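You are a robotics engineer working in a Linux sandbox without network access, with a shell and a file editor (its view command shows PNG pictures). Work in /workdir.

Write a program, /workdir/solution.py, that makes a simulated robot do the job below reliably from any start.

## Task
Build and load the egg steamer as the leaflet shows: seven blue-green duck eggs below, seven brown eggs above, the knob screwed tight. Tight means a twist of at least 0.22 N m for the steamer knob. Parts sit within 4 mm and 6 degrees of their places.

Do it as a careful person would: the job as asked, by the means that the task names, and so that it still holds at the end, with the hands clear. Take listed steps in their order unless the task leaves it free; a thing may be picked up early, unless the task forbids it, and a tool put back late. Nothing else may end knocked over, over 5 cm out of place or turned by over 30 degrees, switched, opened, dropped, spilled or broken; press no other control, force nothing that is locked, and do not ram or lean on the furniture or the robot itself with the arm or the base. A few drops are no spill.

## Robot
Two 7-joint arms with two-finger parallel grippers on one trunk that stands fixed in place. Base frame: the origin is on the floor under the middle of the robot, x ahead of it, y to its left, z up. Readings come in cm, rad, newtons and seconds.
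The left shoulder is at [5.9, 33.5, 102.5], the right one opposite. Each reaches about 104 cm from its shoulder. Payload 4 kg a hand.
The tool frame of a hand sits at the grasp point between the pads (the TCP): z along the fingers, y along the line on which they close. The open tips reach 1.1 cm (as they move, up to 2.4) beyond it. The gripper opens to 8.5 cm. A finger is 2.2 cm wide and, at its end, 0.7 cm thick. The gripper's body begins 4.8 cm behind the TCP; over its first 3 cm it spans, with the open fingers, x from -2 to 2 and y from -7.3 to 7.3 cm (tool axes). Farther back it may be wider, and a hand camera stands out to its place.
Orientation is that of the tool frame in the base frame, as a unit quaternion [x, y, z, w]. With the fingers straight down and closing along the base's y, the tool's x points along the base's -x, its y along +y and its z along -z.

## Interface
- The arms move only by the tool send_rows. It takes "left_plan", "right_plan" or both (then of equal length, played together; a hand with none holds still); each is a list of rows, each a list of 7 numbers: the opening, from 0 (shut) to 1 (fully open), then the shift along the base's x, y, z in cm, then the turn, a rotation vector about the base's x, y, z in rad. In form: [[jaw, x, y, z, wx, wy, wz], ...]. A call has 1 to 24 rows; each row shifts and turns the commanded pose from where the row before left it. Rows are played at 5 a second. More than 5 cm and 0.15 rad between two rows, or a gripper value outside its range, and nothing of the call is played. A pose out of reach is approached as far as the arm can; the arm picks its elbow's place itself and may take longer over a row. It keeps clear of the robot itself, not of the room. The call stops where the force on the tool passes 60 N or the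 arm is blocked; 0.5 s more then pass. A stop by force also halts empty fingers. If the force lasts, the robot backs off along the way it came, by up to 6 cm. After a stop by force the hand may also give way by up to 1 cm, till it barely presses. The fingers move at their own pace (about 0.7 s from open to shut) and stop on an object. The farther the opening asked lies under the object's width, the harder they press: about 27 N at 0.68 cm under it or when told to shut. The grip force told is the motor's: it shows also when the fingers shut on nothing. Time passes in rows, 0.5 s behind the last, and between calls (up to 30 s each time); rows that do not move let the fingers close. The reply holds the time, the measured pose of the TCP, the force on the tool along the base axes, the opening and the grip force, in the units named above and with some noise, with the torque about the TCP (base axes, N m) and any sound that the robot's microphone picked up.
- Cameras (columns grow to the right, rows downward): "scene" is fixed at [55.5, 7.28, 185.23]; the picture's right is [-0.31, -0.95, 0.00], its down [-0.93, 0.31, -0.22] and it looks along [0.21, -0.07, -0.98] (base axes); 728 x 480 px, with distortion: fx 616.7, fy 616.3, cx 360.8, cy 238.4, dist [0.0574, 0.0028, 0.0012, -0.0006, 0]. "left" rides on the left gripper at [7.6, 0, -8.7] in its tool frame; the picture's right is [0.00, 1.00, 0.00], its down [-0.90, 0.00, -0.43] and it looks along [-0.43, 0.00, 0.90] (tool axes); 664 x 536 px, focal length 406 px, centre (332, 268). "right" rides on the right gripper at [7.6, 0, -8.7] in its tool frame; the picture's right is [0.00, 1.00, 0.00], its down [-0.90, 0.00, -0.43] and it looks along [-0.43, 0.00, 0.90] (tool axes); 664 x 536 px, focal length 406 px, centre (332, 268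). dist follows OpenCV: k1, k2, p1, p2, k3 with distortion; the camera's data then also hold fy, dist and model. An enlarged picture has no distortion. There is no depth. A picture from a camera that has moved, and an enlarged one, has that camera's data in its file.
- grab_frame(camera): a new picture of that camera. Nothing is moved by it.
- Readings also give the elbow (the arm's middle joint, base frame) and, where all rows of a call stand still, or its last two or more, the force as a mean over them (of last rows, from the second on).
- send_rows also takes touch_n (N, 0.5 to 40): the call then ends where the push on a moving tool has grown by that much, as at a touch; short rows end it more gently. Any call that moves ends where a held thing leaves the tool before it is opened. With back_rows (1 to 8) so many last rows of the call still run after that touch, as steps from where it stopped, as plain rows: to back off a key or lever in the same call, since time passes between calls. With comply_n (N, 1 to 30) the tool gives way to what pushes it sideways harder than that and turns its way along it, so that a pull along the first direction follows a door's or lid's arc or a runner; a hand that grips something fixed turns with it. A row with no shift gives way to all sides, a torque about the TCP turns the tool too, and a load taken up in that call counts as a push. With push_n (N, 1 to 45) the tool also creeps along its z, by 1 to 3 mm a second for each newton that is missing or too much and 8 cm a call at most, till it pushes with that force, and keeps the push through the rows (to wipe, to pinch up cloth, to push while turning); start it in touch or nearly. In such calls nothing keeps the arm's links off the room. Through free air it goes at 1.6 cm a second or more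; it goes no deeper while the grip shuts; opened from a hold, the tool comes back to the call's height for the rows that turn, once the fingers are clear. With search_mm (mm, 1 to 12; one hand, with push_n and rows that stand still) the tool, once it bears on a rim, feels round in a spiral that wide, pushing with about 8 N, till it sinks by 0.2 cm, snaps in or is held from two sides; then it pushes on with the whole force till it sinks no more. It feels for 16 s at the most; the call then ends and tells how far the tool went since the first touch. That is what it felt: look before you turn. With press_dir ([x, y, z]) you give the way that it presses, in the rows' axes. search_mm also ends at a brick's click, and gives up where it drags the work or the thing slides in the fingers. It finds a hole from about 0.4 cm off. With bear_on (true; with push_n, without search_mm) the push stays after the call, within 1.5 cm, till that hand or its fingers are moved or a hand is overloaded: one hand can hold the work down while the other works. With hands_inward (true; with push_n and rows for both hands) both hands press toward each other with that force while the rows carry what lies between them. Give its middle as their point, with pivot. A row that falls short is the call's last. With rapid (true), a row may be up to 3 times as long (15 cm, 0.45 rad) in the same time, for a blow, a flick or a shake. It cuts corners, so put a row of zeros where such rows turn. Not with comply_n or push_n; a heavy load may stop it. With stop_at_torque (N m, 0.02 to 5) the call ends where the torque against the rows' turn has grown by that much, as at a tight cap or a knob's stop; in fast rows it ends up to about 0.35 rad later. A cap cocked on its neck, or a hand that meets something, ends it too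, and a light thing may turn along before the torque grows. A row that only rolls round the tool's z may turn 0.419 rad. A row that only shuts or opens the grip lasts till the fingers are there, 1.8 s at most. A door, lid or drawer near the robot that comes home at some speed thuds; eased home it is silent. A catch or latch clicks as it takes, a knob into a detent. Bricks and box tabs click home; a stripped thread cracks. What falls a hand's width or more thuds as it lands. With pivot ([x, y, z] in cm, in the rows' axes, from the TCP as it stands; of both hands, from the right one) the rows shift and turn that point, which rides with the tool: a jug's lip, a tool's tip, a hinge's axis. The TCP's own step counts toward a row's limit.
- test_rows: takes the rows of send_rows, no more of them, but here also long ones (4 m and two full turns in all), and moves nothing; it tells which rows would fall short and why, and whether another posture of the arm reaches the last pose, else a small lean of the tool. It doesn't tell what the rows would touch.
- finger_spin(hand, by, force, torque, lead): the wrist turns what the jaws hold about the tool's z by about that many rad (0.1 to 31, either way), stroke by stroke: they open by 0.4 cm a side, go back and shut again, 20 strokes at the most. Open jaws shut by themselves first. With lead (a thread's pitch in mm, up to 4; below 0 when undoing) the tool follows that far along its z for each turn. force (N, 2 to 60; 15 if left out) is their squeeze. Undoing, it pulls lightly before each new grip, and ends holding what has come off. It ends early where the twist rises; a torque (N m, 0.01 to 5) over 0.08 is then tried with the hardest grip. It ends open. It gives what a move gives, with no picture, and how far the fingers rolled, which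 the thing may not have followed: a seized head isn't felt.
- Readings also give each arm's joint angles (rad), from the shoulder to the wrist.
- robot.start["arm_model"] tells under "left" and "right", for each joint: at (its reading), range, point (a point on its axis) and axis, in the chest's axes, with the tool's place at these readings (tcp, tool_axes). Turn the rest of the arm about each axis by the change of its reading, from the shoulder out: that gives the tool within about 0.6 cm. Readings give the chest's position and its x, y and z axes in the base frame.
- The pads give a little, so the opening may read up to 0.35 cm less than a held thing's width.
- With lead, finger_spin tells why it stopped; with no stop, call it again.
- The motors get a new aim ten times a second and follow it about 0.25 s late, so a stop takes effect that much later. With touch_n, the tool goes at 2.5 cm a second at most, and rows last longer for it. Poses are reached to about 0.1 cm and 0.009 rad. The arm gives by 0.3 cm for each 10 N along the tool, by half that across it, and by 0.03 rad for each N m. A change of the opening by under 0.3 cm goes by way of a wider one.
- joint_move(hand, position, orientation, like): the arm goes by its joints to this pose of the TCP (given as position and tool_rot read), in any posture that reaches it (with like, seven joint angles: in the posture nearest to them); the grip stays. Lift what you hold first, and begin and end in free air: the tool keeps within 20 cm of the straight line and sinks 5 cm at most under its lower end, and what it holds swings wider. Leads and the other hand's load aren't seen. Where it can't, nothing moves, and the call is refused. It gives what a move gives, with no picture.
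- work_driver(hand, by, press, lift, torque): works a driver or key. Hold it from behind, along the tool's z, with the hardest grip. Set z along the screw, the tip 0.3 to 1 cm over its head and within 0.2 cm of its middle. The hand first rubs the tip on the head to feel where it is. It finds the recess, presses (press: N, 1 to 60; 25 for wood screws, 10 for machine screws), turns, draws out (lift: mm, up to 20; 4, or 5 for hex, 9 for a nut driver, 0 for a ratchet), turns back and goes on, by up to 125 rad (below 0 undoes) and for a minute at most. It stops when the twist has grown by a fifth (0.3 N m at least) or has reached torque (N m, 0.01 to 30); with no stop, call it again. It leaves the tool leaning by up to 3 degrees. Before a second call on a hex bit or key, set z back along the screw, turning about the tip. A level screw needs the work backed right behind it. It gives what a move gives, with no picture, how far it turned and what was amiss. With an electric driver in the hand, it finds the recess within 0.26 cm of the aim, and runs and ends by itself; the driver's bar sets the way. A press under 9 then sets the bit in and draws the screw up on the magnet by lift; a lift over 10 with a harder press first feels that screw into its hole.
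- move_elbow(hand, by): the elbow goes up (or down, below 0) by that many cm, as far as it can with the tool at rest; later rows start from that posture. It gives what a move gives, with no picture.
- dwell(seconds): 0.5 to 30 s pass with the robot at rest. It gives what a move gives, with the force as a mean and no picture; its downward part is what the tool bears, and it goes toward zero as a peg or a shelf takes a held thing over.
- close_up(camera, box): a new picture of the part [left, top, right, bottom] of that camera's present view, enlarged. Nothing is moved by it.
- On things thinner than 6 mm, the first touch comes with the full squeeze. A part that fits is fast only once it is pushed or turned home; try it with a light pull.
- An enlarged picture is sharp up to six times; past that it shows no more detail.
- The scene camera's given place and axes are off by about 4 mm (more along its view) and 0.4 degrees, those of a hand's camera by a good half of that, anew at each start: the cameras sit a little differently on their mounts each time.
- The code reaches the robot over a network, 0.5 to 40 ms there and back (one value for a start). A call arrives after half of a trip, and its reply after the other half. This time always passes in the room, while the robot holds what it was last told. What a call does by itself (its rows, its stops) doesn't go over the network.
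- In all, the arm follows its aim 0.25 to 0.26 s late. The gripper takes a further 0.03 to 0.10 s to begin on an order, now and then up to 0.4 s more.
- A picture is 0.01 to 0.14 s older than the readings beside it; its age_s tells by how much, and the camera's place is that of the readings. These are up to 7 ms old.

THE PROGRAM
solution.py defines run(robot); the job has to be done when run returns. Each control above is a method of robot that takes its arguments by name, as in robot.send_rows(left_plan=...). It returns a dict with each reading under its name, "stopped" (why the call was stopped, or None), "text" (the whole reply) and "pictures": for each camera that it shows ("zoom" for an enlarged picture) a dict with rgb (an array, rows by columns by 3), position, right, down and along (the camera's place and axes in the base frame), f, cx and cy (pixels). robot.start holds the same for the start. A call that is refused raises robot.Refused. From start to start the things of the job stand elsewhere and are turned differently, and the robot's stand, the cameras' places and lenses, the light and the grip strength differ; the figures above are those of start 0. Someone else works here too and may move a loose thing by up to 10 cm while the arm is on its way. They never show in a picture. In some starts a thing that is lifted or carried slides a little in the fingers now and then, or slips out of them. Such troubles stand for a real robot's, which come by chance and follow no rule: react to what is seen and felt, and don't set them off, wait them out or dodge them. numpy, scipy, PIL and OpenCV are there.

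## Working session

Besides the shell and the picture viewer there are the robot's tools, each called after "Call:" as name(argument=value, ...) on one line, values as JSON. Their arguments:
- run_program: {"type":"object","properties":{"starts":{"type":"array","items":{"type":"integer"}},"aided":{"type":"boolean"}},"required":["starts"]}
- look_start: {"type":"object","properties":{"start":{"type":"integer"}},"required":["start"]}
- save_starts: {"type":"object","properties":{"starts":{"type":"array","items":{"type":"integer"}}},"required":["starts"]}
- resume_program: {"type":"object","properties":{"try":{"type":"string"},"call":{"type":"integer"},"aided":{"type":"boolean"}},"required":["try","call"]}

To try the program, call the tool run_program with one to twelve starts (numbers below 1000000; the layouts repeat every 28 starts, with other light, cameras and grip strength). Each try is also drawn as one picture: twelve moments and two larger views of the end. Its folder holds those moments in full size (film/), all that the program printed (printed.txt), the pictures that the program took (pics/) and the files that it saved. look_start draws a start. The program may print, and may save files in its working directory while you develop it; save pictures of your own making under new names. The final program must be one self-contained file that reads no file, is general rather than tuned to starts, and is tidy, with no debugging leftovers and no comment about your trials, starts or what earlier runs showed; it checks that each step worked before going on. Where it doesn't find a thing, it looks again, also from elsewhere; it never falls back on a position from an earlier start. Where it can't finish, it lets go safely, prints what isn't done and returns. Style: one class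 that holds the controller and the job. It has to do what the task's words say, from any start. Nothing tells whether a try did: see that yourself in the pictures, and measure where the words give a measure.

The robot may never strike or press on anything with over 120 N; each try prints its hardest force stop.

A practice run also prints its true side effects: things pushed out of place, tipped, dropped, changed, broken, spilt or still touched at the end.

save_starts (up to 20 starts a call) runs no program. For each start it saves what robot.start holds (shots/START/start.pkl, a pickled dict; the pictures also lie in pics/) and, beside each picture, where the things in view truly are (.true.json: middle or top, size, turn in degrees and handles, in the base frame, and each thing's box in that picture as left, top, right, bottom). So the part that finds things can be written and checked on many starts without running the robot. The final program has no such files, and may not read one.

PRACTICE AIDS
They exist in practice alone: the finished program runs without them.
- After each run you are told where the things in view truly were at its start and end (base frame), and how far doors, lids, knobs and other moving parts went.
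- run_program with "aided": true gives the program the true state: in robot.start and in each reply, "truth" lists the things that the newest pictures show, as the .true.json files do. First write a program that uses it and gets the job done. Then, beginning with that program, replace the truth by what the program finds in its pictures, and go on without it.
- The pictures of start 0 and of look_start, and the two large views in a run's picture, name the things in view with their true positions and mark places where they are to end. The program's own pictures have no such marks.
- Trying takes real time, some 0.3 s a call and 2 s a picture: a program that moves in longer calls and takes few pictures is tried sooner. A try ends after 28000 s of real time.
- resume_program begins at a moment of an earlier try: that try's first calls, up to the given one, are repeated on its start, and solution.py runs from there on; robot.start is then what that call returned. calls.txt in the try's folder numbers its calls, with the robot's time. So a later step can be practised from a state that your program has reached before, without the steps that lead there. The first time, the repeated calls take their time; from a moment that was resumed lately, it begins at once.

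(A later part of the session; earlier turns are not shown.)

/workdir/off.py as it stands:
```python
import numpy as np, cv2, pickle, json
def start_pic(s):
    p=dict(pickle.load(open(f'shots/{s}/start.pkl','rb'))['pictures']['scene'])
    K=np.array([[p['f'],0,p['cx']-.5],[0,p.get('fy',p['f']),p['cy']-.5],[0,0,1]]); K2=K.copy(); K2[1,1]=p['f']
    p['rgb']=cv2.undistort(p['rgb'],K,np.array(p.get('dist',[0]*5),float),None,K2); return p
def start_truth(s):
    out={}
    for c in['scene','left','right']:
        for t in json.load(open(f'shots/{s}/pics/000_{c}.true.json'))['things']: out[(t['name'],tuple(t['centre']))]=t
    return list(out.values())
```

```bash
cd /workdir && cat src/c_survey.py src/d_motion.py
```

```text
# ---------------------------------------------------------------- searching a whole picture

def tints(view, points):
    """Colour (see COLOURS) and log brightness at each point of a grid or list of points."""
    image = cv2.GaussianBlur(np.log(view.rgb + 6), (0, 0), .7)
    red, green, blue = np.moveaxis(sample(image, np.atleast_3d(project(view, points).T).T), -1, 0)
    return np.stack([green - red, green - blue, green], -1)


def map_at(height):
    return np.dstack([MAP, np.full(MAP.shape[:2], height)])


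def colour_masks(view, height):
    """For each of COLOURS, the cells of MAP that show it if taken to lie at that height."""
    points = map_at(height)
    seen = np.array([in_sight(view, row[::2]) for row in points[::2]]).repeat(2, 0).repeat(2, 1)
    tint, table = tints(view, points), np.r_[TABLE_COLOUR, 0]
    for tolerance in (.2, .1):
        table = np.median(tint[seen & (np.hypot(*(tint - table).T[:2]).T < tolerance)], 0)
    tint -= table
    nearest = np.linalg.norm(tint[..., None, :2] - list(COLOURS.values()), axis=-1).argmin(-1)
    masks = {name: seen & (nearest == k) for k, name in enumerate(COLOURS)}
    masks['table'] &= tint[..., 2] > -.55
    masks['duck egg'] &= tint[..., 2] > .05
    masks['grey'] &= (tint[..., 2] > .05) | (tint[..., 2] < -.4)
    return masks


def depth_in(mask):
    """How far each cell of a mask over MAP lies from the mask's edge."""
    return MAP_STEP * cv2.distanceTransform(mask.astype('u1'), cv2.DIST_L2, 5)


def patches(mask):
    """The connected patches of a mask over MAP as lists of points, the largest first."""
    count, labels = cv2.connectedComponents(mask.astype('u1'))
    return sorted((MAP[labels == k] for k in range(1, count)), key=len, reverse=True)


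def covered(points):
    """The cells of MAP inside the convex hull of the points."""
    cells = np.rint((points[:, :2] - MAP[0, 0]) / MAP_STEP).astype('i4')[:, ::-1]
    return cv2.fillConvexPoly(np.zeros(MAP.shape[:2], 'u1'), cv2.convexHull(cells.copy()), 1) > 0


def peaks(values, points, least, spacing):
    """The points of the highest values, no two of them nearer than spacing."""
    values, points, found = values.flatten(), points.reshape(-1, 3), []
    while values.max() > least and len(found) < 20:
        found.append(points[values.argmax()])
        values[np.linalg.norm(points - found[-1], axis=1) < spacing] = least
    return found


def find_discs(view, disc):
    """All places where a foot or a plate like this one shows, the best first."""
    middle = at_height(view, view.eye + view.axes[:, 2], disc.middle[2])
    rim = changed(disc, kind='foot', middle=middle)
    if disc.kind == 'plate':
        rim.height = 2 * PLATE_THICKNESS - disc.height
    grid = map_at(middle[2])[::3, ::3]
    bare = changed(view, blockers=view.blockers[:0])
    scores = np.array([agreement(bare, rim, .5, row - middle) for row in grid])
    spins = range(-24, 25, 6) if disc.kind == 'plate' else (0,)
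    found = [locate(changed(disc, middle=point), view, 1.5, spins)
             for point in peaks(scores, grid, .35, 6)[:6]]
    return sorted((thing for thing in found if thing.score > .6), key=lambda thing: -thing.score)


def find_flat(view, kind, mask):
    """The tray or board that the largest patch of the mask belongs to, as a list of one or none."""
    for patch in patches(mask)[:1]:
        middle, sides, angle = cv2.minAreaRect(patch.astype('f4'))
        if max(sides) > FLAT[kind][0]:
            rough = make_thing(kind, (*middle, TABLE_HEIGHT + FLAT[kind][2] / 2),
                               spin(angle + 90 * (sides[1] > sides[0])))
            return [locate(rough, view, 2, (0, -3, 3))]
    return []


def find_eggs(view, kind, mask, trays):
    """The eggs that show in the mask: standing in a tray, or else lying on the table."""
    eggs = []
    for point in peaks(depth_in(mask), map_at(TABLE_HEIGHT + EGG_IN_TRAY[kind]), 1.1, 3.5):
        egg = make_thing(kind, point)
        if any(gaps(np.r_[point, 0], tray) < 2.5 for tray in trays):
            eggs.append(locate(egg, view, 1))
        else:
            eggs.append(locate(laid(egg, view), view, 1.5, range(0, 360, 30)))
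    return [egg for egg in eggs if egg.score > .72]


def table_top(view):
    """The cells of MAP that belong to the table, less those at the leaflet."""
    masks = colour_masks(view, SPECK_HEIGHT)
    area = depth_in(~covered(MAP[depth_in(masks['table']) > 2])) < 1.6
    for patch in patches(masks['grey'] & area):
        if len(patch) * MAP_STEP ** 2 > 330:
            area &= ~covered(patch)
    return area


def find_specks(view, area, known):
    """The points where something small, grey or black shows that isn't among the known things."""
    masks, free = colour_masks(view, SPECK_HEIGHT), area.copy()
    for thing in known:
        if thing.kind not in ('board', 'unknown'):
            shadow = covered(at_height(view, outline(thing, view.eye)[:, :3], SPECK_HEIGHT))
            free &= depth_in(~shadow) > .3
    share = cv2.GaussianBlur((masks['grey'] & free).astype('f4'), (0, 0), .6 / MAP_STEP)
    return peaks(share, map_at(SPECK_HEIGHT), .17, 1.9)


def readings_of(view, point, kinds, boards):
    """What a speck near a point may be: each of these kinds of part, standing or lying."""
    found = []
    for kind, floor in product(kinds, [0] + [board.height for board in boards]):
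        radius, height = ROUND[kind]
        guesses = [(make_thing(kind, (*point[:2], TABLE_HEIGHT + floor + height / 2)), (0,))]
        if kind != 'knob':
            guesses.append((make_thing(kind, (*point[:2], TABLE_HEIGHT + floor + radius),
                                       turn([0, np.pi / 2, 0])), range(0, 180, 10)))
        for guess, spins in guesses:
            part = locate(guess, view, 4.5, spins)
            beside = min([gaps(np.r_[part.middle[:2], board.middle[2], 0], board)
                          for board in boards], default=9)
            if (beside < .3) if floor else (beside > .5):
                found.append(part)
    return found


class EggSteamer:
    """Controls both arms and does the job. A step that fails raises RuntimeError."""

    def __init__(self, robot):
        self.robot = robot
        self.state = dict(robot.start)
        self.aim = {hand: self.pose(hand) for hand in SIDES}
        self.jaw = dict.fromkeys(SIDES, OPEN)
        self.shoulder = {hand: np.add(robot.start['chest position'],
                                      robot.start['arm_model'][hand]['point'][1]) for hand in SIDES}
        self.cameras = {name: make_view(picture)
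                        for name, picture in robot.start['pictures'].items()}
        for hand, (position, rotation) in self.aim.items():
            self.cameras[hand] = carried(self.cameras[hand], (-position @ rotation, rotation.T))
        self.mounts = {name: np.zeros(6) for name in self.cameras}
        self.wound = dict.fromkeys(SIDES, 0.)
        self.stack, self.loose, self.table, self.room = [], [], None, None
        self.calibrated = self.surveyed = self.tight = False
        self.hand, self.held, self.source = 'left', None, None

    # ------------------------------------------------------------ moving

    def call(self, control, **arguments):
        self.state.update(getattr(self.robot, control)(**arguments))

    def pose(self, hand):
        return (np.array(self.state[hand + '_position']),
                Rotation.from_quat(self.state[hand + '_tool_rot']).as_matrix())

    def plan(self, poses):
        """The rows that take the working hand through the poses, as a control's argument."""
        legs = zip([self.aim[self.hand], *poses], poses)
        return {self.hand + '_plan': [
            np.r_[self.jaw[self.hand] / OPEN, b[0] - a[0], turn_between(a[1], b[1])].tolist()
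            for a, b in legs]}

    def move(self, *path, step=4., **guard):
        """Moves the working hand along a path; tells whether a guard stopped it on the way."""
        poses = paced([self.aim[self.hand], *path], step)
        for first in range(0, len(poses), 24):
            part = poses[first:first + 24]
            self.call('send_rows', **self.plan(part), **guard)
            reached = self.pose(self.hand)
            astray = (np.linalg.norm(reached[0] - part[-1][0]) > 1
                      or np.linalg.norm(turn_between(reached[1], part[-1][1])) > .1)
            gave_way = self.state['stopped'] or astray or 'comply_n' in guard
            self.aim[self.hand] = reached if gave_way else part[-1]
            self.check_hold()
            if self.state['stopped'] and guard:
                return True
            if self.state['stopped'] or astray:
                raise RuntimeError(f'the {self.hand} hand did not get where it was sent')
        return False

    def grip(self, width):
        self.jaw[self.hand] = np.clip(width, 0, OPEN)
        self.call('send_rows', **self.plan([self.aim[self.hand]]))

    def check_hold(self):
        if self.held and abs(self.state[self.hand + '_gripper_width'] + .1
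                             - grip_width(self.held)) > .3:
            raise RuntimeError(f'the {self.held.kind} is not properly in the fingers')

    def things(self):
        return self.loose + self.stack + [egg for part in self.stack for egg in eggs_of(part)]

    def clearance(self, poses, balls, without=None):
        """For each pose and each ball that rides on the tool, the gap to the nearest thing."""
        balls = at_poses(balls, poses)
        gap = balls[:, 2] - balls[:, 3] - TABLE_HEIGHT + .2
        for thing in self.things():
            if thing is not without:
                gap = np.minimum(gap, gaps(balls, thing))
        return gap.reshape(len(poses), -1)

    def rating(self, hand, poses, jaw, without=None, margin=.05):
        """The cost of working through these poses; infinite if they are too tight or too far."""
        effort = max(strain(self.shoulder[hand], pose) for pose in poses)
        if effort > 1:
            return np.inf
        gap = self.clearance(poses, hand_balls(jaw), without)
        crowding = np.exp(-gap.min(0).clip(0) / .3).sum() + 4 * np.exp(-gap.min() / .15)
        return effort + crowding if gap.min() > margin else np.inf

    def routes(self, goal):
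        """Clear ways for the working hand to a pose, the best first."""
        start, balls, rated = self.aim[self.hand], hand_balls(self.jaw[self.hand]), []
        if self.held:
            balls = np.vstack([balls, balls_of(self.held)])
        least = min(self.clearance([start, goal], balls).min() - .1, .8)
        for lift, pull in product((0, 3, 6, 10, 15, 21), (0, 7, 14)):
            path = arch(start, goal, lift, pull, self.wound[self.hand])
            gap = self.clearance(path, balls).min(1)
            effort = max(strain(self.shoulder[self.hand], pose) for pose in path)
            if gap.min() > least:
                tight = np.sum(np.maximum(2.5 - gap, 0) ** 2)
                rated.append((tight + 8 * max(effort - .6, 0) + (lift + pull) / 5, path))
        return [path for _, path in sorted(rated, key=lambda pair: pair[0])]

    def travel(self, goal):
        """Brings the working hand to a pose past all things; tells whether there was a way."""
        for path in self.routes(goal)[:3]:
            if 'short' not in self.robot.test_rows(**self.plan(path[1::2]))['text']:
                self.move(*path)
                self.wound[self.hand] = tool_angles(goal[1])[0]
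                position, rotation = self.pose(self.hand)
                self.aim[self.hand] = ((position + goal[0]) / 2,
                                       turn(turn_between(goal[1], rotation) / 2) @ goal[1])
                return True
        return False

    def is_parked(self, hand):
        return np.linalg.norm(self.pose(hand)[0] - PARKED[hand]) < 1

    def untwist(self, pose):
        """Brings the working hand to a pose by its joints; tells whether the arm found a way."""
        try:
            self.call('joint_move', hand=self.hand, position=pose[0].tolist(), like=EASY_JOINTS,
                      orientation=Rotation.from_matrix(pose[1]).as_quat().tolist())
        except self.robot.Refused:
            return False
        self.aim[self.hand], self.wound[self.hand] = self.pose(self.hand), 0.
        return True

    def park(self, hand):
        """Takes a hand out of the way, into an easy posture."""
        self.hand, goal = hand, (PARKED[hand], tool_frame(0, 0))
        x, _, z = self.aim[hand][0]
        if not self.is_parked(hand) and (x > 50 or z < 100) and not self.travel(goal):
            self.move(raised(self.aim[hand], max(104 - z, 0)))
        twisted = np.abs(np.subtract(self.state[hand + '_joint angles'], EASY_JOINTS)).max() > 1
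        if (twisted or not self.is_parked(hand)) and not self.untwist(goal):
            straight = PARKED[hand] + [14, 0, 8], tool_frame(10 * SIDES[hand], 55)
            self.travel(straight)
            self.untwist(straight)
            if not (self.travel(goal) or self.untwist(goal)):
                raise RuntimeError(f'the {hand} hand cannot be parked')

    def go_to_best(self, options):
        """Travels to the cheapest option that can be reached, if need be from a fresh posture."""
        options = sorted((option for option in options if option.cost < np.inf),
                         key=lambda option: option.cost)
        for afresh, option in product((False, True), options[:8]):
            for hand in SIDES:
                if (afresh or hand != option.hand) and not self.is_parked(hand):
                    self.park(hand)
            self.hand = option.hand
            self.jaw[self.hand] = getattr(option, 'jaw', self.jaw[self.hand])
            if self.travel(option.pose):
                return option
        raise RuntimeError('no pose for this step can be reached')
```

```bash
cd /workdir && cat src/e_looking.py
```

```text
    # ------------------------------------------------------------ looking

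    def camera_at(self, hand, pose):
        """Place and axes of a hand's camera at a pose, with that hand's own blind spots."""
        width = grip_width(self.held) if self.held else self.jaw[hand]
        return carried(changed(self.cameras[hand], blockers=hand_balls(width)), pose)

    def look(self, camera, balls=None):
        """A new view from a camera: the whole of it, or the part that shows the balls."""
        self.call('dwell', seconds=.5)
        if camera in SIDES:
            expected = self.camera_at(camera, self.pose(camera))
        else:
            joints = [(self.shoulder[hand], self.state[hand + '_elbow'],
                       backed(self.pose(hand), WRIST_BACK)[0], self.pose(hand)[0]) for hand in SIDES]
            expected = changed(self.cameras[camera], blockers=np.vstack(
                [chain(a, b, 7.5, 8) for arm in joints for a, b in zip(arm, arm[1:])]))
        box = np.array([(0, 0), expected.size])
        if balls is not None:
            pixels = project(expected, balls[:, :3])
            margin = (balls[:, 3].max() + 3) * pixels_per_cm(expected, balls[:, :3].mean(0))
            part = np.clip([pixels.min(0) - margin, pixels.max(0) + margin], *box)
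            box = part if np.ptp(part, axis=0).min() > 50 else box
        self.call('close_up', camera=camera, box=box.astype(int).flatten().tolist())
        view = make_view(self.state['pictures']['zoom'], expected.blockers)
        return remounted(view, self.mounts[camera])

    def past_others(self, view, thing):
        """The view with blind spots for all that may hide a part of this thing."""
        others = self.things() + ([in_room(self.held, self.pose(self.hand))] if self.held else [])
        balls = [balls_of(other) - [0, 0, 0, .25] for other in others
                 if other.kind not in ('foot', 'board', 'unknown') and apart(other.middle, thing.middle) < 25
                 and np.linalg.norm(other.middle - thing.middle) > .01]
        return changed(view, blockers=np.vstack([view.blockers, *balls]))

    def find(self, thing, view, span, spins=(0,), freedom=RESTING, least=.5):
        """A thing as the view shows it, near where it is expected."""
        found = locate(thing, self.past_others(view, thing), span, spins, freedom)
        if found.score < least:
            raise RuntimeError(f'the {thing.kind} is not where it was expected')
        return found

    def face(self, thing, distance, tilts, hands=SIDES, roll=0):
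        """Brings a hand's camera to where it sees a thing well."""
        options = []
        for hand, offset, tilt in product(hands, range(-60, 61, 20), tilts):
            azimuth = bearing(thing.middle - self.shoulder[hand]) + offset
            rotation = tool_frame(azimuth, tilt) @ spin(roll)
            camera = remounted(self.camera_at(hand, (np.zeros(3), rotation)), self.mounts[hand])
            pose = thing.middle - camera.eye - distance * camera.axes[:, 2], rotation
            gap = self.clearance([pose], hand_balls(self.jaw[hand])).min()
            effort = strain(self.shoulder[hand], pose)
            if gap > 1.5 and effort < 1:
                view = self.past_others(self.camera_at(hand, pose), thing)
                seen = in_sight(view, outline(thing, view.eye)[:, :3]).mean()
                cost = (effort - 3 * seen + abs(offset) / 200 + abs(tilt - tilts[0]) / 60
                        + .5 * self.is_parked(hand))
                options.append(SimpleNamespace(cost=cost, hand=hand, pose=pose))
        self.go_to_best(options)

    def view_of(self, thing, *placing):
        self.face(thing, *placing)
        return self.look(self.hand, balls_of(thing))

    def calibrate(self):
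        """Finds how each camera sits on its mount, from its views of the plates."""
        plates = [thing for thing in self.loose if thing.kind == 'plate']
        for hand in SIDES:
            plate = min(plates, key=lambda thing: apart(thing.middle, self.shoulder[hand]))
            views = [self.view_of(plate, 30, tilts, [hand], roll)
                     for tilts, roll in (((35, 25), 45), ((58, 48), 0), ((35, 25), -45))]
            rough = locate(plate, views[1], 2.5, (-3, 0, 3))
            x = fit(lambda x: [(remounted(view, x[:6]), moved(rough, x[6:])) for view in views],
                    np.r_[MOUNTING, RESTING], [.9, .6, .4, .25, .15, .1, .1])
            if min(agreement(remounted(view, x[:6]), moved(rough, x[6:]), .05)[0]
                   for view in views) < .65:
                raise RuntimeError('the plate moved while it was looked at')
            self.mounts[hand] += x[:6]
            vars(plate).update(vars(moved(rough, x[6:])))
            self.park(hand)
        view = self.look('scene')
        self.mounts['scene'] += fit(lambda x: [(remounted(view, x), plate) for plate in plates],
                                    MOUNTING * 4, [1.5, 1, .7, .5, .3, .3])

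    def overviews(self):
        """Views of the table: from the scene camera, then from the hands at several places."""
        for hand in (self.hand, *SIDES):
            self.park(hand)
        view = self.look('scene')
        self.table, self.room = table_top(view), depth_in(colour_masks(view, TABLE_HEIGHT)['table'])
        yield view
        for x, y in ((62, 22), (62, -22), (82, 25), (82, -25), (68, 0), (62, 45), (62, -45)):
            self.face(make_thing('plate', (x, y, TABLE_HEIGHT + 1)), 42, (40, 30, 55))
            yield self.look(self.hand)

    def note(self, found):
        """Keeps those of the things found that don't lie where another thing is known to be."""
        for thing in found:
            if not any(apart(thing.middle, other.middle) < min(thing.radius, other.radius, 5)
                       for other in self.loose + self.stack
                       if (other.kind in FLAT) == (thing.kind in FLAT) and other.kind != 'unknown'):
                self.loose.append(thing)

    def missing(self, kinds):
        return [kind for kind in kinds if self.to_do().count(kind)
                > sum(thing.kind == kind for thing in self.loose)]

    def top_disc(self):
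        return [part for part in self.stack if part.kind in ('foot', 'plate')][-1]

    def shift_steamer(self, shift):
        for part in self.stack:
            part.middle = part.middle + shift * [1, 1, 0]

    def find_steamer(self, view):
        """Finds the foot, or the plate that covers it; tells whether it showed."""
        if not self.stack:
            foot = make_thing('foot', (0, 0, TABLE_HEIGHT + ROUND['foot'][1] / 2))
            for foot in find_discs(view, foot)[:1]:
                rod = make_thing('rod', (*foot.middle[:2], TABLE_HEIGHT + ROUND['rod'][1] / 2))
                self.stack = [foot, rod]
            return bool(self.stack)
        disc = self.top_disc()
        for found in find_discs(view, disc):
            if apart(found.middle, disc.middle) < 14:
                self.shift_steamer(found.middle - disc.middle)
                disc.frame = found.frame
                if disc is self.stack[-1]:
                    self.count_eggs(disc, view)
                return True
        return False

    def count_eggs(self, plate, view):
        """Takes from a view which holes of the top plate hold an egg."""
        kind = 'duck egg' if plate is self.stack[3] else 'hen egg'
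        eggs = [egg_in(plate, index, kind) for index in range(7)]
        mask = colour_masks(view, eggs[0].middle[2] + 1)[EGG_COLOUR[kind]]
        plate.eggs = {index: kind for index, egg in enumerate(eggs)
                      if mask[np.linalg.norm(MAP - egg.middle[:2], axis=-1) < 1.3].mean() > .4}

    def find_large_things(self, view):
        self.note(find_discs(view, make_thing('plate', (0, 0, TABLE_HEIGHT + 1))))
        masks = colour_masks(view, SPECK_HEIGHT)
        for kind in ('red tray', 'blue tray'):
            self.note(find_flat(view, kind, masks[kind]))
        trays = [thing for thing in self.loose if 'tray' in thing.kind]
        brown = colour_masks(view, TABLE_HEIGHT + FLAT['board'][2])['brown']
        for tray in trays:
            brown &= ~covered(outline(tray, view.eye))
        self.note(find_flat(view, 'board', brown))
        masks = colour_masks(view, TABLE_HEIGHT + 3.6)
        for kind, colour in EGG_COLOUR.items():
            self.note(egg for egg in find_eggs(view, kind, masks[colour], trays)
                      if not self.stack or apart(egg.middle, self.stack[0].middle) > 11)

    def find_small_parts(self, overview):
        """Looks closely at each speck in a view till all small parts are told apart."""
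        specks = [make_thing('unknown', (*point[:2], TABLE_HEIGHT + ROUND['unknown'][1] / 2))
                  for point in find_specks(overview, self.table, self.things())[:8]]
        self.loose += specks
        for speck in specks:
            left_over = find_specks(overview, self.table, self.things())
            if self.missing(SMALL_PARTS) and any(apart(speck.middle, p) < 1.5 for p in left_over):
                self.read_parts(self.view_of(speck, 23, (65, 50, 35)), speck)
        self.loose = [thing for thing in self.loose if thing.kind != 'unknown']

    def read_parts(self, view, speck):
        """Notes the small parts that a close view of a speck shows, the clearest first."""
        boards = [thing for thing in self.loose if thing.kind == 'board']
        while self.missing(SMALL_PARTS):
            rest = self.past_others(view, speck)
            for part in self.loose:
                if part.kind in SMALL_PARTS:
                    rest = wiped(rest, part)
            parts = [part for part in readings_of(rest, speck.middle, self.missing(SMALL_PARTS), boards)
                     if part.score > (.5 if apart(part.middle, speck.middle) < 2.4 else .7)]
            if not parts:
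                return
            self.loose.append(max(parts, key=lambda part: part.score))

    def survey(self, kinds):
        """Finds the steamer and the things of these kinds anew, looking on till none is missing."""
        steamer_seen, self.loose = False, []
        for view in self.overviews():
            steamer_seen = steamer_seen or self.find_steamer(view)
            self.find_large_things(view)
            if set(self.missing(kinds)) & set(SMALL_PARTS):
                self.find_small_parts(view)
            if steamer_seen and not self.missing(kinds):
                return
        raise RuntimeError('not found: ' + ', '.join(self.missing(kinds) or ['the steamer']))
```

```bash
cd /workdir && cat src/f_job.py
```

```text
    # ------------------------------------------------------------ handling

    def grasps(self, thing, hands, tilts, depths, margin=.05):
        """Ways to grip a thing with its axis at one of these tilts to the fingers."""
        options = []
        spares = (.9,) if thing.kind in EGG_IN_TRAY else (1.6, .9)
        for hand, tilt, depth, spare in product(hands, tilts, depths, spares):
            if is_lying(thing):
                hold = gripped(thing, tilt, min(depth, thing.radius - .15))
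                ends = [thing] if thing.kind in EGG_IN_TRAY else [thing, flipped(thing)]
                ways = [(end, -UP) for end in ends]
            else:
                hold = gripped(thing, tilt, depth)
                natural = bearing(thing.middle - self.shoulder[hand])
                ways = [(thing, heading(natural + offset)) for offset in range(-72, 73, 12)]
            for seen_as, forward in ways:
                pose = holding_pose(hold, thing.middle, forward, seen_as.frame[:, 2])
                poses = [backed(pose, back) for back in (0, 1.5, 3.5, HOVER)] + [raised(pose, 4)]
                jaw = grip_width(thing) + spare
                cost = (self.rating(hand, poses, jaw, thing, margin) + .3 * tilts.index(tilt)
                        - 1.5 * depth - .5 * spare + .2 * self.is_parked(hand))
                options.append(SimpleNamespace(
                    cost=cost, hand=hand, jaw=jaw, pose=backed(pose, HOVER), thing=thing,
                    seen_as=seen_as, hold=hold, forward=forward))
        return options

    def approach(self, pose, thing):
        """Slides the open fingers round a thing."""
        self.move(backed(pose, HOVER - 1.5), pose, step=.5, touch_n=4)
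        if np.linalg.norm(self.pose(self.hand)[0] - pose[0]) > .4:
            raise RuntimeError(f'the fingers met something on their way to the {thing.kind}')

    def pick(self, options):
        """Takes up a thing by the best of these grasps, after a last look at it."""
        grasp = self.go_to_best(options)
        view = self.look(self.hand, balls_of(grasp.thing))
        thing = self.find(grasp.seen_as, view, 1.2, (0, -4, 4))
        pose = holding_pose(grasp.hold, thing.middle, grasp.forward, thing.frame[:, 2])
        self.approach(pose, thing)
        self.grip(grip_width(thing) - GRIPS[thing.kind][2])
        self.loose = [other for other in self.loose if other is not grasp.thing]
        self.held, self.source = in_tool(thing, self.pose(self.hand)), pose
        self.held.middle[1] = 0
        self.check_hold()
        self.move(raised(pose, 3), step=1.5)

    def in_hand(self):
        return in_room(self.held, self.pose(self.hand))

    def review_hold(self, view):
        """Takes from a view how the held thing really sits in the fingers."""
        thing = self.in_hand()
        found = locate(thing, self.past_others(view, thing), .5, freedom=IN_HAND)
        if found.score > .55:
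            self.held = in_tool(found, self.pose(self.hand))

    def lower(self, height, step, **guard):
        """Lowers the held thing's bottom to that height; tells whether it touched before."""
        pose = self.aim[self.hand]
        drop = bottom(in_room(self.held, pose)) - height
        return drop > 0 and self.move(raised(pose, -drop), step=step, **guard)

    def draw_back(self, jaw):
        self.grip(jaw)
        pose = self.aim[self.hand]
        self.move(backed(pose, 3), raised(backed(pose, HOVER), 1.5), step=2.5)

    def let_go(self, spare):
        """Opens the fingers by spare, draws back and returns the thing as it was left."""
        thing, self.held = self.in_hand(), None
        self.draw_back(grip_width(thing) + spare)
        return thing

    def put_down(self, places):
        """Sets the held thing down at the best of the places: pairs of a cost and a tool pose."""
        pose = self.go_to_best([SimpleNamespace(cost=cost, hand=self.hand, pose=raised(pose, 3))
                                for cost, pose in places]).pose
        self.move(raised(pose, -2.5), raised(pose, -3.1), step=.3, touch_n=3)
        self.loose.append(self.let_go(.9))

    def free_places(self):
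        """Places on the open table for the held thing, turned as it was when it was taken."""
        thing, places = in_room(self.held, self.source), []
        height = TABLE_HEIGHT + (thing.radius if is_lying(thing) else thing.height / 2)
        spots, room = map_at(height)[::8, ::8].reshape(-1, 3), self.room[::8, ::8].flatten()
        for other in self.things():
            room = np.minimum(room, gaps(np.c_[spots, np.zeros(len(spots))], other))
        for spot, space in zip(spots[room > 3.5], room[room > 3.5]):
            pose = self.source[0] + spot - thing.middle, self.source[1]
            effort = strain(self.shoulder[self.hand], pose)
            if effort < .8:
                places.append((2 * effort + apart(spot, thing.middle) / 30 - min(space, 7) / 2, pose))
        return places

    # ------------------------------------------------------------ the job

    def start_on_rod(self, seat, depth, turns):
        """Gets the held part's bore over the rod's tip and that deep onto it."""
        rod, jaw = self.stack[1], grip_width(self.held)
        for _ in range(3):
            tip = along(rod, rod.height / 2 + self.held.height / 2)
            options = []
            for offset in turns:
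                forward = heading(bearing(tip - self.shoulder[self.hand]) + offset)
                pose = holding_pose(self.held, tip, forward)
                way = [raised(pose, z) for z in np.linspace(1.2, seat - top(rod), 8)]
                beside = pose[0] + 1.2 * UP - (self.held.radius + 6) * forward, pose[1]
                options.append(SimpleNamespace(
                    cost=self.rating(self.hand, way, jaw + 1.4, rod) + abs(offset - turns[0]) / 60,
                    hand=self.hand, pose=beside, forward=forward))
            forward = self.go_to_best(options).forward
            self.review_hold(self.look(self.hand, balls_of(self.in_hand())))
            view = self.look(self.hand, balls_of(rod)[-6:])
            self.shift_steamer(self.find(rod, view, 1.3).middle - rod.middle)
            pose = holding_pose(self.held, along(rod, rod.height / 2 + self.held.height / 2), forward)
            self.move(raised(pose, 1.1), raised(pose, .6), step=2.5)
            if self.lower(top(rod) - 1.4, .3, touch_n=2.5):
                self.call('send_rows', **self.plan([self.aim[self.hand]] * 3), push_n=4,
                          search_mm=3, press_dir=[0, 0, -1])
                self.aim[self.hand] = self.pose(self.hand)
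            if bottom(self.in_hand()) < top(rod) - depth:
                return
            self.move(raised(self.aim[self.hand], 2.5), step=1.5)
        raise RuntimeError(f'the {self.held.kind} does not go onto the rod')

    def seat_height(self):
        return TABLE_HEIGHT + FOOT_FLOOR + sum(part.height for part in self.stack[2:])

    def take_part(self, kind):
        """Picks a part up ready for the rod; one that is hemmed in goes to a free spot first."""
        part = max((thing for thing in self.loose if thing.kind == kind),
                   key=lambda thing: thing.middle[1])
        options = self.grasps(part, SIDES, *GRIPS[kind][:2], margin=.35)
        if min(option.cost for option in options) == np.inf:
            tilts = (90, 75, 60) if is_lying(part) else (30, 15, 0, 52, 68)
            self.pick(self.grasps(part, SIDES, tilts, (1.1, .7)))
            self.put_down(self.free_places())
            options = self.grasps(self.loose[-1], SIDES, *GRIPS[kind][:2])
        self.pick(options)

    def thread(self, kind):
        """Slides a spacer, plate or sleeve down the rod onto what is there."""
        seat = self.seat_height()
        self.take_part(kind)
        self.start_on_rod(seat, .6, (0, -15, 15, -30, 30))
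        for _ in range(5):
            if not self.lower(seat + .45, .8, touch_n=7, comply_n=1.2):
                break
        self.lower(seat - .6, .15, touch_n=3)
        if abs(bottom(self.in_hand()) - seat) > .45:
            raise RuntimeError(f'the {kind} does not reach its seat')
        part = self.let_go(1.4)
        middle = *self.stack[1].middle[:2], seat + part.height / 2
        self.stack.append(make_thing(kind, middle, spin(bearing(part.frame[:, 0]))))

    def review_plate(self, plate, view, least=.5):
        found = self.find(plate, view, .8, range(-24, 25, 3), ROCKING, least)
        self.shift_steamer(found.middle - plate.middle)
        plate.frame = found.frame

    def load_egg(self, kind):
        """Stands an egg in the near hole of the top plate and turns the next hole near with it."""
        plate, lower_plate = self.top_disc(), self.stack[3]
        eggs = [thing for thing in self.loose if thing.kind == kind]
        if not plate.eggs:
            plate.loader = 'left' if eggs[0].middle[1] > plate.middle[1] else 'right'
        hand, last = plate.loader, len(plate.eggs) == 6
        if last and plate is not lower_plate:
            near = min(eggs_of(lower_plate), key=lambda egg: apart(egg.middle, self.shoulder[hand]))
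            self.face(near, 26, (78, 70), [hand])
            self.review_plate(lower_plate, self.look(hand, balls_of(lower_plate)), .3)
        tilts, depths, _ = GRIPS[kind]
        self.pick([grasp for egg in eggs
                   for grasp in self.grasps(egg, [hand], tilts, depths[-1:] if last else depths)])

        home = bearing(plate.middle - self.shoulder[hand]) - 10 * SIDES[hand]

        def inward(index):
            return bearing(plate.middle - hole(plate, index))

        def seated(offset):
            egg = egg_in(plate, index, kind)
            return holding_pose(self.held, egg.middle, heading(inward(index) + offset),
                                egg.frame[:, 2])

        index = min(set(range(7)) - set(plate.eggs), key=lambda k: abs(wrap(inward(k) - home)))
        options = []
        for offset in range(-25, 26, 5):
            pose = seated(offset)
            cost = self.rating(hand, [pose, backed(pose, 2), raised(pose, 3)], grip_width(self.held) + .5)
            options.append(SimpleNamespace(
                cost=cost + abs(offset + 15 * SIDES[hand]) / 100, hand=hand, offset=offset,
                pose=(pose[0] + 6.5 * UP - 5 * heading(inward(index)), pose[1])))
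        offset = self.go_to_best(options).offset
        view = self.look(hand)
        self.review_plate(plate, view)
        self.review_hold(view)
        pose = seated(offset)
        self.move(raised(pose, 5.5), raised(pose, 3), step=2.5)
        if self.move(raised(pose, .45), step=.5, touch_n=4):
            raise RuntimeError(f'the {kind} does not go into its hole')
        if not last:
            angle = wrap(home - inward(index)) + SIDES[hand] * HOLE_ANGLE
        else:
            angle = wrap(bearing(lower_plate.frame[:, 0]) - bearing(plate.frame[:, 0]), HOLE_ANGLE)
        if abs(angle) > 1:
            angles = [*np.linspace(0, angle + HOLE_PLAY * np.sign(angle), 9)[1:], angle]
            if self.move(*[swung(raised(pose, .45), plate.middle, a) for a in angles],
                         step=2, touch_n=7):
                angle = wrap(bearing(plate.middle - self.in_hand().middle) - inward(index))
            plate.frame = spin(angle) @ plate.frame
        self.lower(bottom(egg_in(plate, index, kind)) - .05, .15, touch_n=3)
        plate.eggs[index] = kind
        self.let_go(.5)
        egg = egg_in(plate, index, kind)
        self.find(egg, self.look(hand, balls_of(egg)), .4, freedom=IN_HAND)

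    def start_knob(self):
        """Sets the knob on the rod and gives it a first twist to catch the thread."""
        self.take_part('knob')
        self.start_on_rod(self.seat_height(), .2, (35, 20, 0))
        middle = self.in_hand().middle
        self.stack.append(make_thing('knob', middle))
        pose, self.held = self.aim[self.hand], None
        angle = bearing(middle - self.shoulder[self.hand]) - 35 - tool_angles(pose[1])[0]
        self.move(*[swung(pose, middle, a) for a in np.linspace(0, angle, 9)[1:]], step=2,
                  stop_at_torque=RUNNING_TORQUE)
        self.draw_back(grip_width(self.stack[-1]) + 1.4)

    def tighten_knob(self):
        """Runs the knob down stroke by stroke, and tightens it with a slow, firm one."""
        knob, width = self.stack[-1], grip_width(self.stack[-1])
        seated = self.seat_height() - knob.height / 2
        hold = gripped(knob, 50, 1.9)
        hold.middle += .5 * hold.frame[:, 2]

        def pose_at(hand, angle):
            return holding_pose(hold, knob.middle,
                                heading(bearing(knob.middle - self.shoulder[hand]) + angle))

        def angle_now():
            return (tool_angles(self.aim[hand][1])[0]
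                    - bearing(knob.middle - self.shoulder[hand]))

        def turn_to(angle, **options):
            return self.move(*[pose_at(hand, a) for a in np.linspace(angle_now(), angle, 13)[1:]],
                             **options)

        def regrip(angle, jaw):
            self.grip(width + .9)
            turn_to(angle)
            self.grip(jaw)
            if abs(self.state[hand + '_gripper_width'] - width) > .35:
                raise RuntimeError('the knob is not properly in the fingers')

        hand = self.go_to_best([
            SimpleNamespace(cost=self.rating(hand, [pose_at(hand, 20)], width + .9, knob),
                            hand=hand, jaw=width + 1.4, pose=backed(pose_at(hand, 0), HOVER))
            for hand in SIDES]).hand
        found = self.find(knob, self.look(hand, balls_of(knob)), 1.3)
        self.shift_steamer(found.middle - knob.middle)
        self.approach(pose_at(hand, 0), knob)
        reach = max([20] + [angle for angle in range(25, 56, 5)
                            if strain(self.shoulder[hand], pose_at(hand, angle)) < .8])
        for _ in range(3200 // (2 * reach)):
            regrip(reach, width - .55)
            firm = turn_to(-reach, stop_at_torque=RUNNING_TORQUE)
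            drop = THREAD_PITCH * (reach - angle_now()) / 360
            knob.middle[2] = max(knob.middle[2] - drop, seated)
            if firm and knob.middle[2] < seated + .4 or knob.middle[2] == seated:
                regrip(20, 0)
                if (turn_to(-20, step=.4, stop_at_torque=TIGHT_TORQUE + .11)
                        or self.twist() > TIGHT_TORQUE + .02):
                    self.tight = True
                    return self.draw_back(width + 1.4)
        raise RuntimeError('the knob does not get tight')

    def twist(self):
        """The torque with which the knob resists being turned further."""
        self.call('dwell', seconds=.6)
        return self.state[self.hand + '_wrist_torque'][2]

    def make_safe(self):
        """After a step has failed: sets down what is still held and lifts the hand clear."""
        hand = self.hand
        self.aim[hand] = self.pose(hand)
        if self.held and self.state[hand + '_gripper_width'] > grip_width(self.held) - .35:
            rod, thing = self.stack[1], self.in_hand()
            if apart(thing.middle, rod.middle) < 1.5:
                self.move(raised(self.aim[hand], max(top(rod) + 1.5 - bottom(thing), 0)), step=1)
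            elif apart(self.aim[hand][0], self.source[0]) > 1:
                self.move(raised(self.aim[hand], 4), step=1.5)
            self.put_down([(0, self.source)])
        self.held = None
        self.grip(self.state[hand + '_gripper_width'] + .8)
        self.move(backed(self.aim[hand], 4), step=1.5)

    def to_do(self):
        return STEPS[sum(1 + len(part.eggs) for part in self.stack[2:]) + self.tight:]

    def do_step(self):
        if not self.calibrated:
            self.survey(['plate'])
            self.calibrate()
            self.calibrated = True
        if not self.surveyed:
            self.survey(GRIPS)
            self.surveyed = True
        kind = self.to_do()[0]
        if kind in EGG_IN_TRAY:
            self.load_egg(kind)
        elif kind == 'knob':
            self.start_knob()
        elif kind == 'tightening':
            self.tighten_knob()
        else:
            self.thread(kind)

    def do_job(self):
        setbacks = []
        while self.to_do() and setbacks.count(len(self.to_do())) < 4:
            try:
                self.do_step()
            except (RuntimeError, self.robot.Refused) as trouble:
                print(f'Setback: {trouble}.')
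                setbacks.append(len(self.to_do()))
                self.surveyed = False
                with suppress(RuntimeError, self.robot.Refused):
                    self.make_safe()
        for hand in (self.hand, *SIDES):
            with suppress(RuntimeError, self.robot.Refused):
                self.park(hand)
        print('Not done: ' + ', '.join(self.to_do()) if self.to_do() else 'The steamer is built.')


def run(robot):
    EggSteamer(robot).do_job()
```

```bash
cd /workdir && cat src/z_dev.py; cat mk tr lg py; cat lib.py; cat tmp/t_ik.py; cat tmp/t_rp.py; cat tmp/t_v.py; ls runs
```

```text
# ======== development only ========
import pickle, time, os
np.set_printoptions(precision=2, suppress=True, linewidth=200)
_log = None
def log(*a):
    global _log
    _log = _log or open('log.txt', 'w')
    print(*a, file=_log, flush=True)
def wrapm(name, after=None, before=None):
    f = getattr(EggSteamer, name)
    def g(self, *a, **k):
        if before: before(self, *a, **k)
        r = f(self, *a, **k)
        if after: after(self, r, *a, **k)
        return r
    setattr(EggSteamer, name, g)
def lean(t): return round(float(np.degrees(np.arccos(min(1, abs(t.frame[2, 2]))))), 1)
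def _call(self, r, control, **k):
    self.n = getattr(self, 'n', 0) + 1
    s, h = self.state, self.hand
    if control == 'dwell' and k['seconds'] == .5:
        d = np.linalg.norm(self.pose(h)[0] - self._p[0]), np.degrees(np.linalg.norm(turn_between(self.pose(h)[1], self._p[1])))
        if d[0] > .03 or d[1] > .08: log(f'  settled {d[0]:.2f} cm {d[1]:.2f} deg')
        return
    if control in ('close_up', 'grab_frame'): log(f"  t={s['t']} {control} {k.get('camera')}"); return
    extra = {a: b for a, b in k.items() if not a.endswith('_plan') and a not in ('position', 'orientation', 'like')}
    n = len(k.get(h + '_plan', []))
    notes = [(l[:40] if 'touch_n' in k else l[:400]) for l in s['text'].split('\n') if not l.startswith(('t:', 'left_', 'right_', 'chest', 'truth', 'left joints', 'right joints'))]
    log(f"  t={s['t']} {control[:5]} {h[0]} n={n} {np.array(s[h+'_position'])} {tool_angles(self.pose(h)[1]).round()} F{s[h+'_wrist_force']} T{s[h+'_wrist_torque']} w{s[h+'_gripper_width']} g{s[h+'_grip_force']} q{np.round(s[h+'_joint angles'],1)}", extra or '', notes or '')
wrapm('call', _call, lambda self, *a, **k: setattr(self, '_p', self.pose(self.hand)))
def _look(self, view, camera, balls=None):
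    self.nv = getattr(self, 'nv', 0) + 1
    if SAVE_VIEWS:
        pickle.dump(dict(view=changed(view, rgb=view.rgb.astype('u1'), shade=None, fields={}), loose=self.loose, stack=self.stack, held=self.held, pose=self.pose(self.hand), balls=balls, t=self.state['t']), open(f'v{self.nv:03d}.pkl', 'wb'))
    log(f'  view {self.nv}')
    if 'truth' in self.state and camera == 'scene' and balls is None: show_truth(self)
wrapm('look', _look)
def show_truth(self, names=('',)):
    for t in self.state.get('truth') or []:
        if any(n in t['name'] for n in names): log('    T', t['name'], t['centre'], 'yaw', t['yaw'], 'tilt', t['tilt'])
_locate = locate
def locate(*a, **k):
    global LAST
    LAST = _locate(*a, **k); return LAST
def _find(self, found, thing, view, span, *a, **k):
    log(f'    find {thing.kind} score {found.score:.2f} at {found.middle} d {found.middle - thing.middle} turn {np.degrees(turn_between(thing.frame, found.frame))}')
wrapm('find', _find)
def _survey(self, r, kinds):
    log('survey', self.mounts)
    for t in self.stack + self.loose: log(f'    S {t.kind} {t.middle} yaw {bearing(t.frame[:, 2 if is_lying(t) else 0]):.0f} lean {lean(t)} score {t.score:.2f}')
wrapm('survey', _survey)
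_readings = readings_of
def readings_of(view, point, kinds, boards):
    r = _readings(view, point, kinds, boards)
    log('    speck', point, [(p.kind, lean(p), round(float(p.middle[2]), 1), round(float(p.score), 2)) for p in sorted(r, key=lambda p: -p.score)[:4]])
    return r
wrapm('travel', lambda self, r, goal: r or log('    NO WAY', self.hand, goal[0], tool_angles(goal[1])))
SAVE_VIEWS = True
def _review(self, r, view):
    log(f'    hold {self.held.kind} {self._h0.middle} score {LAST.score:.2f} -> d {self.held.middle - self._h0.middle} turn {np.degrees(turn_between(self._h0.frame, self.held.frame))}')
wrapm('review_hold', _review, lambda self, view: setattr(self, '_h0', self.held))
def _best(self, o, options):
    if hasattr(o, 'hold'): log(f"    grasp {o.thing.kind} {o.hand} cost {o.cost:.2f} jaw {o.jaw:.1f} hold {o.hold.middle} tilt {np.degrees(np.arccos(-o.hold.frame[2,2])):.0f} of {sum(p.cost < np.inf for p in options)}")
    if hasattr(o, 'offset'): log(f"    offset {o.offset} cost {o.cost:.2f}")
wrapm('go_to_best', _best)
def _step(self, *a):
    k = len(STEPS) - len(self.to_do())
    log(f"STEP {self.to_do()[0]} {k} t={self.state['t']} wall={time.time() - T0:.0f} call={self.robot.count}")
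    light = lambda v: changed(v, rgb=None, shade=None, fields={})
    d = dict(vars(self), robot=self.robot.count, state={a: b for a, b in self.state.items() if a not in ('pictures', 'truth')}, cameras={n: light(v) for n, v in self.cameras.items()})
    pickle.dump(d, open(f'state_{k}_{self.robot.count}.pkl', 'wb'))
    self._kind = self.to_do()[0]
    if k >= STOP_AT_STEP: raise SystemExit
class Counting:
    def __init__(self, robot, count=0): self._r, self.count, self.start, self.Refused = robot, count, robot.start, robot.Refused
    def __getattr__(self, name):
        def f(**k):
            self.count += 1
            return getattr(self._r, name)(**k)
        return f
RESUME = None
STOP_AT_STEP = 99
def run(robot):
    if RESUME:
        import base64, zlib
        job = EggSteamer.__new__(EggSteamer); vars(job).update(pickle.loads(zlib.decompress(base64.b64decode(RESUME))))
        job.robot = Counting(robot, job.robot); job.state.update(robot.start)
    else: job = EggSteamer(Counting(robot))
    try: job.do_job()
    except SystemExit: print('stopped for development')
    log('END')
    if 'truth' in robot.start:
        job.call('grab_frame', camera='scene'); show_truth(job)
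        if len(job.stack) > 6:
            for t in [job.stack[-1]] + eggs_of(job.stack[5])[::2]:
                c = project(job.cameras['scene'], t.middle); job.call('close_up', camera='scene', box=[int(v) for v in (*(c - 25), *(c + 25))]); show_truth(job, ('knob', 'hen', 'sleeve', 'plate'))
def _after(self, r, *a):
    if 'truth' in self.robot.start and self.to_do()[:1] != (self._kind,):
        self.call('grab_frame', camera='scene'); show_truth(self)
for _n in ('thread', 'load_egg', 'start_knob', 'tighten_knob'): wrapm(_n, _after, _step)
def _safe(self):
    import traceback, sys
    log('TROUBLE', traceback.format_exc().strip().split('\n')[-1], 'last fit', LAST.kind, LAST.middle, round(float(LAST.score), 2), [f.name for f in traceback.extract_tb(sys.exc_info()[2]) if f.name != 'g'])
    if STOP_AT_TROUBLE: raise SystemExit
wrapm('make_safe', None, _safe)
T0 = time.time()
STOP_AT_TROUBLE = False
#!/bin/bash
cd /workdir; cat src/[a-w]_*.py src/z_dev.py "$@" > solution.py; python3 -c "import solution"; date
#!/bin/bash
# tr run before after : log lines round each trouble
grep -v "^    S \|^    T \|close_up\|^survey" /workdir/runs/$1/log.txt | sed "s/send_ //; s/'stopped in row \([0-9]*\)[^]]\{0,22\}\([^]]*\)/STOP \1 \2/; s/ g[0-9.]* / /; s/  */ /g; s/[{}']//g" | grep -B${2:-8} -A${3:-0} "^TROUBLE" | cut -c1-${4:-230}
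#!/bin/bash
# lg run step_regex [sed range] : compact log of a step
grep -v "^    S \|^    T \(duck\|hen\)\|close_up\|settled\|^survey" /workdir/runs/$1/log.txt | awk -v p="^STEP $2" '/^STEP/{on=($0~p)} on' | sed "s/send_ //; s/'stopped in row \([0-9]*\)[^]]\{0,22\}\([^]]*\)/STOP \1 \2/; s/ g[0-9.]* / /; s/  */ /g; s/[{}']//g; ${Q:-s/ q\[[^]]*\]//}" | grep -v "^ T ${T:-}" | cut -c1-${W:-190} | sed -n "${3:-1,60}p"
#!/bin/bash
PYTHONPATH=/workdir:$PYTHONPATH exec python3 "$@"
import glob,os,pickle,json,time
_here=os.path.dirname(os.path.abspath(__file__))
open(_here+'/tmp/all.py','w').write(''.join(open(_f).read() for _f in sorted(glob.glob(_here+'/src/[a-w]_*.py')))); exec(compile(open(_here+'/tmp/all.py').read(),_here+'/tmp/all.py','exec'))
np.set_printoptions(precision=2,suppress=True,linewidth=170)
from off import start_pic,start_truth
def load_pic(f):
    j=json.load(open(f[:-4]+'.json')); j['rgb']=cv2.imread(f)[...,::-1].copy(); return j
def overlay(view,things,scale=2,text=True):
    im=cv2.resize(np.clip(view.rgb,0,255).astype('u1')[...,::-1],None,fx=scale,fy=scale,interpolation=cv2.INTER_CUBIC)
    for t in things:
        _,px,_,seen=traced(view,t)
        for p,s in zip(px,seen):
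            if s: cv2.circle(im,tuple(np.clip((p+.5)*scale*8-4,-1e5,1e5).astype(int).tolist()),8,(255,0,255),-1,cv2.LINE_AA,3)
        if text: cv2.putText(im,f'{t.kind[:5]} {t.score:.2f}',tuple(np.clip(project(view,t.middle)*scale,-1e5,1e5).astype(int).tolist()),0,.4,(0,255,255),1,cv2.LINE_AA)
    return im
def load_view(run,n):
    d=pickle.load(open(f'runs/{run}/v{n:03d}.pkl','rb')); v=d['view']; v.rgb=v.rgb.astype('f4'); v.shade=cv2.GaussianBlur(np.log(v.rgb+25),(0,0),.8); v.heeded=np.ones(v.rgb.shape[:2],'u1'); return SimpleNamespace(**d)
def sheet(ims,cols,out='tmp/m1.png',w=620):
    ims=[cv2.resize(i,None,fx=min(w/i.shape[1],w*.81/i.shape[0]),fy=min(w/i.shape[1],w*.81/i.shape[0]),interpolation=cv2.INTER_AREA) for i in ims]
    h=max(i.shape[0] for i in ims); M=np.zeros((h*((len(ims)+cols-1)//cols),w*cols,3),'u1')
    for k,i in enumerate(ims): M[k//cols*h:k//cols*h+i.shape[0],k%cols*w:k%cols*w+i.shape[1]]=i
    cv2.imwrite(out,M)
from lib import *
import sys,re
M=pickle.load(open('shots/0/start.pkl','rb'))['arm_model']
def fk(h,q):
    m=M[h]; P=np.array(m['point']+[m['tcp']],float)+[0,0,102.5]; A=np.vstack([unit(np.array(m['axis'],float)),m['tool_axes']])
    for i in range(7):
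        R=turn(A[i]*(q[i]-m['at'][i])); P[i+1:]=P[i]+(P[i+1:]-P[i])@R.T; A[i+1:]=A[i+1:]@R.T
    return P,A
def follow(h,q,path,k=0,rest=np.zeros(7),damp=.02,W=np.ones(7)):
    q=q.copy()
    for p,r in path:
        for it in range(3):
            P,A=fk(h,q); J=np.vstack([np.cross(A[:7],P[7]-P[:7]).T/100,A[:7].T])
            e=np.r_[(p-P[7])/100,turn_between(A[7:].T,r)]
            Ji=(W[:,None]*J.T)@np.linalg.inv((J*W)@J.T+damp**2*np.eye(6))
            q+=Ji@e+k*(np.eye(7)-Ji@J)@(rest-q); q=np.clip(q,*np.array(M[h]['range']).T)
    return q
data=[]
for s in (56,57,58,59,61,62,63,67):
    prev={}
    for l in open(f'runs/018_start{s}/log.txt'):
        m=re.search(r't=(\S+) (\S+) ([lr]) n=(\d+) \[(.*?)\] \[(.*?)\].* q\[(.*?)\]',l)
        if m:
            h={'l':'left','r':'right'}[m.group(3)]; a=np.array(m.group(6).split(),float)
            cur=((np.array(m.group(5).split(),float),tool_frame(*a)),np.array(m.group(7).split(),float))
            if h in prev and m.group(2)=='send_' and np.linalg.norm(cur[0][0]-prev[h][0][0])>12 and abs(tool_angles(prev[h][0][1])[0])<150: data.append((h,prev[h],cur,int(m.group(4))))
            prev[h]=cur
print(len(data)); data=data[::4]
if __name__=='__main__':
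  for k,damp,rest in ((0,.02,0),(0,.05,0),(.005,.02,0),(.02,.02,0),(.005,.02,1)):
    E=[];D=[]
    for h,a,b,n in data:
        q=follow(h,a[1],arch(a[0],b[0],6,0,0)[1::2],k,np.array(M[h]['at'])*rest,damp)
        E.append(np.linalg.norm(fk(h,q)[0][3]-fk(h,b[1])[0][3])); D.append(np.abs(q-b[1]).max())
    print(k,damp,rest,np.percentile(E,[25,50,75,90]),np.percentile(D,[25,50,75,90]))
from lib import *
import re,sys
for run in sorted(os.listdir('runs')):
    if run<'014' or not os.path.exists(f'runs/{run}/log.txt'): continue
    L=open(f'runs/{run}/log.txt').read().split('\n')
    tr=start_truth(int(run.split('start')[1])%28)
    k=0
    for i,l in enumerate(L):
        if l.startswith('    speck') and k<12:
            k+=1
            n=int(L[i-1].split()[-1]); d=load_view(run,n)
            job=EggSteamer.__new__(EggSteamer); job.loose=[t for t in d.loose if t.kind not in SMALL_PARTS]; job.stack=d.stack; job.held=None; job.tight=False
            p=np.array([float(x) for x in re.search(r'\[(.*?)\]',l).group(1).split()])
            speck=make_thing('unknown',(*p[:2],77.15))
            import lib
            rs=[]
            _r=readings_of
            def ro(v,pt,b):
                r=_r(v,pt,b); b=max(r,key=lambda p:p.score); rs.append(f'{b.kind[:5]}{"L" if is_lying(b) else ""} {b.score:.2f}'); return r
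            lib.__dict__['readings_of']=ro
            t0=time.time(); job.read_parts(d.view,speck); lib.__dict__['readings_of']=_r
            out=[]
            for t in job.loose:
                if t.kind in SMALL_PARTS:
                    e=min([np.linalg.norm(np.array(q['centre'])-t.middle) for q in tr if t.kind.split()[0] in q['name']],default=99)
                    out.append(f'{t.kind[:5]} err {e:.2f}')
            print(run,n,rs,out,f'{time.time()-t0:.1f}s')
from lib import *
import sys
ims=[]
for a in sys.argv[2:]:
    run,ns=a.split(':')
    for n in ns.split(','):
        d=load_view(run,int(n)); ims.append(overlay(d.view,[t for t in d.loose+d.stack+([in_room(d.held,d.pose)] if d.held else []) if t.kind!='unknown'],1,False))
sheet(ims,int(sys.argv[1]))
002_start0
003_start0
004_start0
005_start0
006_start0
007_start0
008_start0
009_start0
010_start0
011_start0
012_start0
013_start0
013_start1
013_start2
013_start3
013_start4
013_start5
013_start6
014_start1
014_start11
014_start4
014_start8
015_start0
015_start1
015_start11
015_start4
016_start0
016_start1
016_start11
016_start4
017_start29
017_start30
017_start31
017_start33
018_start56
018_start57
018_start58
018_start59
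018_start61
018_start62
018_start63
018_start67
019_start56
020_start62
021_start56
021_start58
021_start63
021_start67
```

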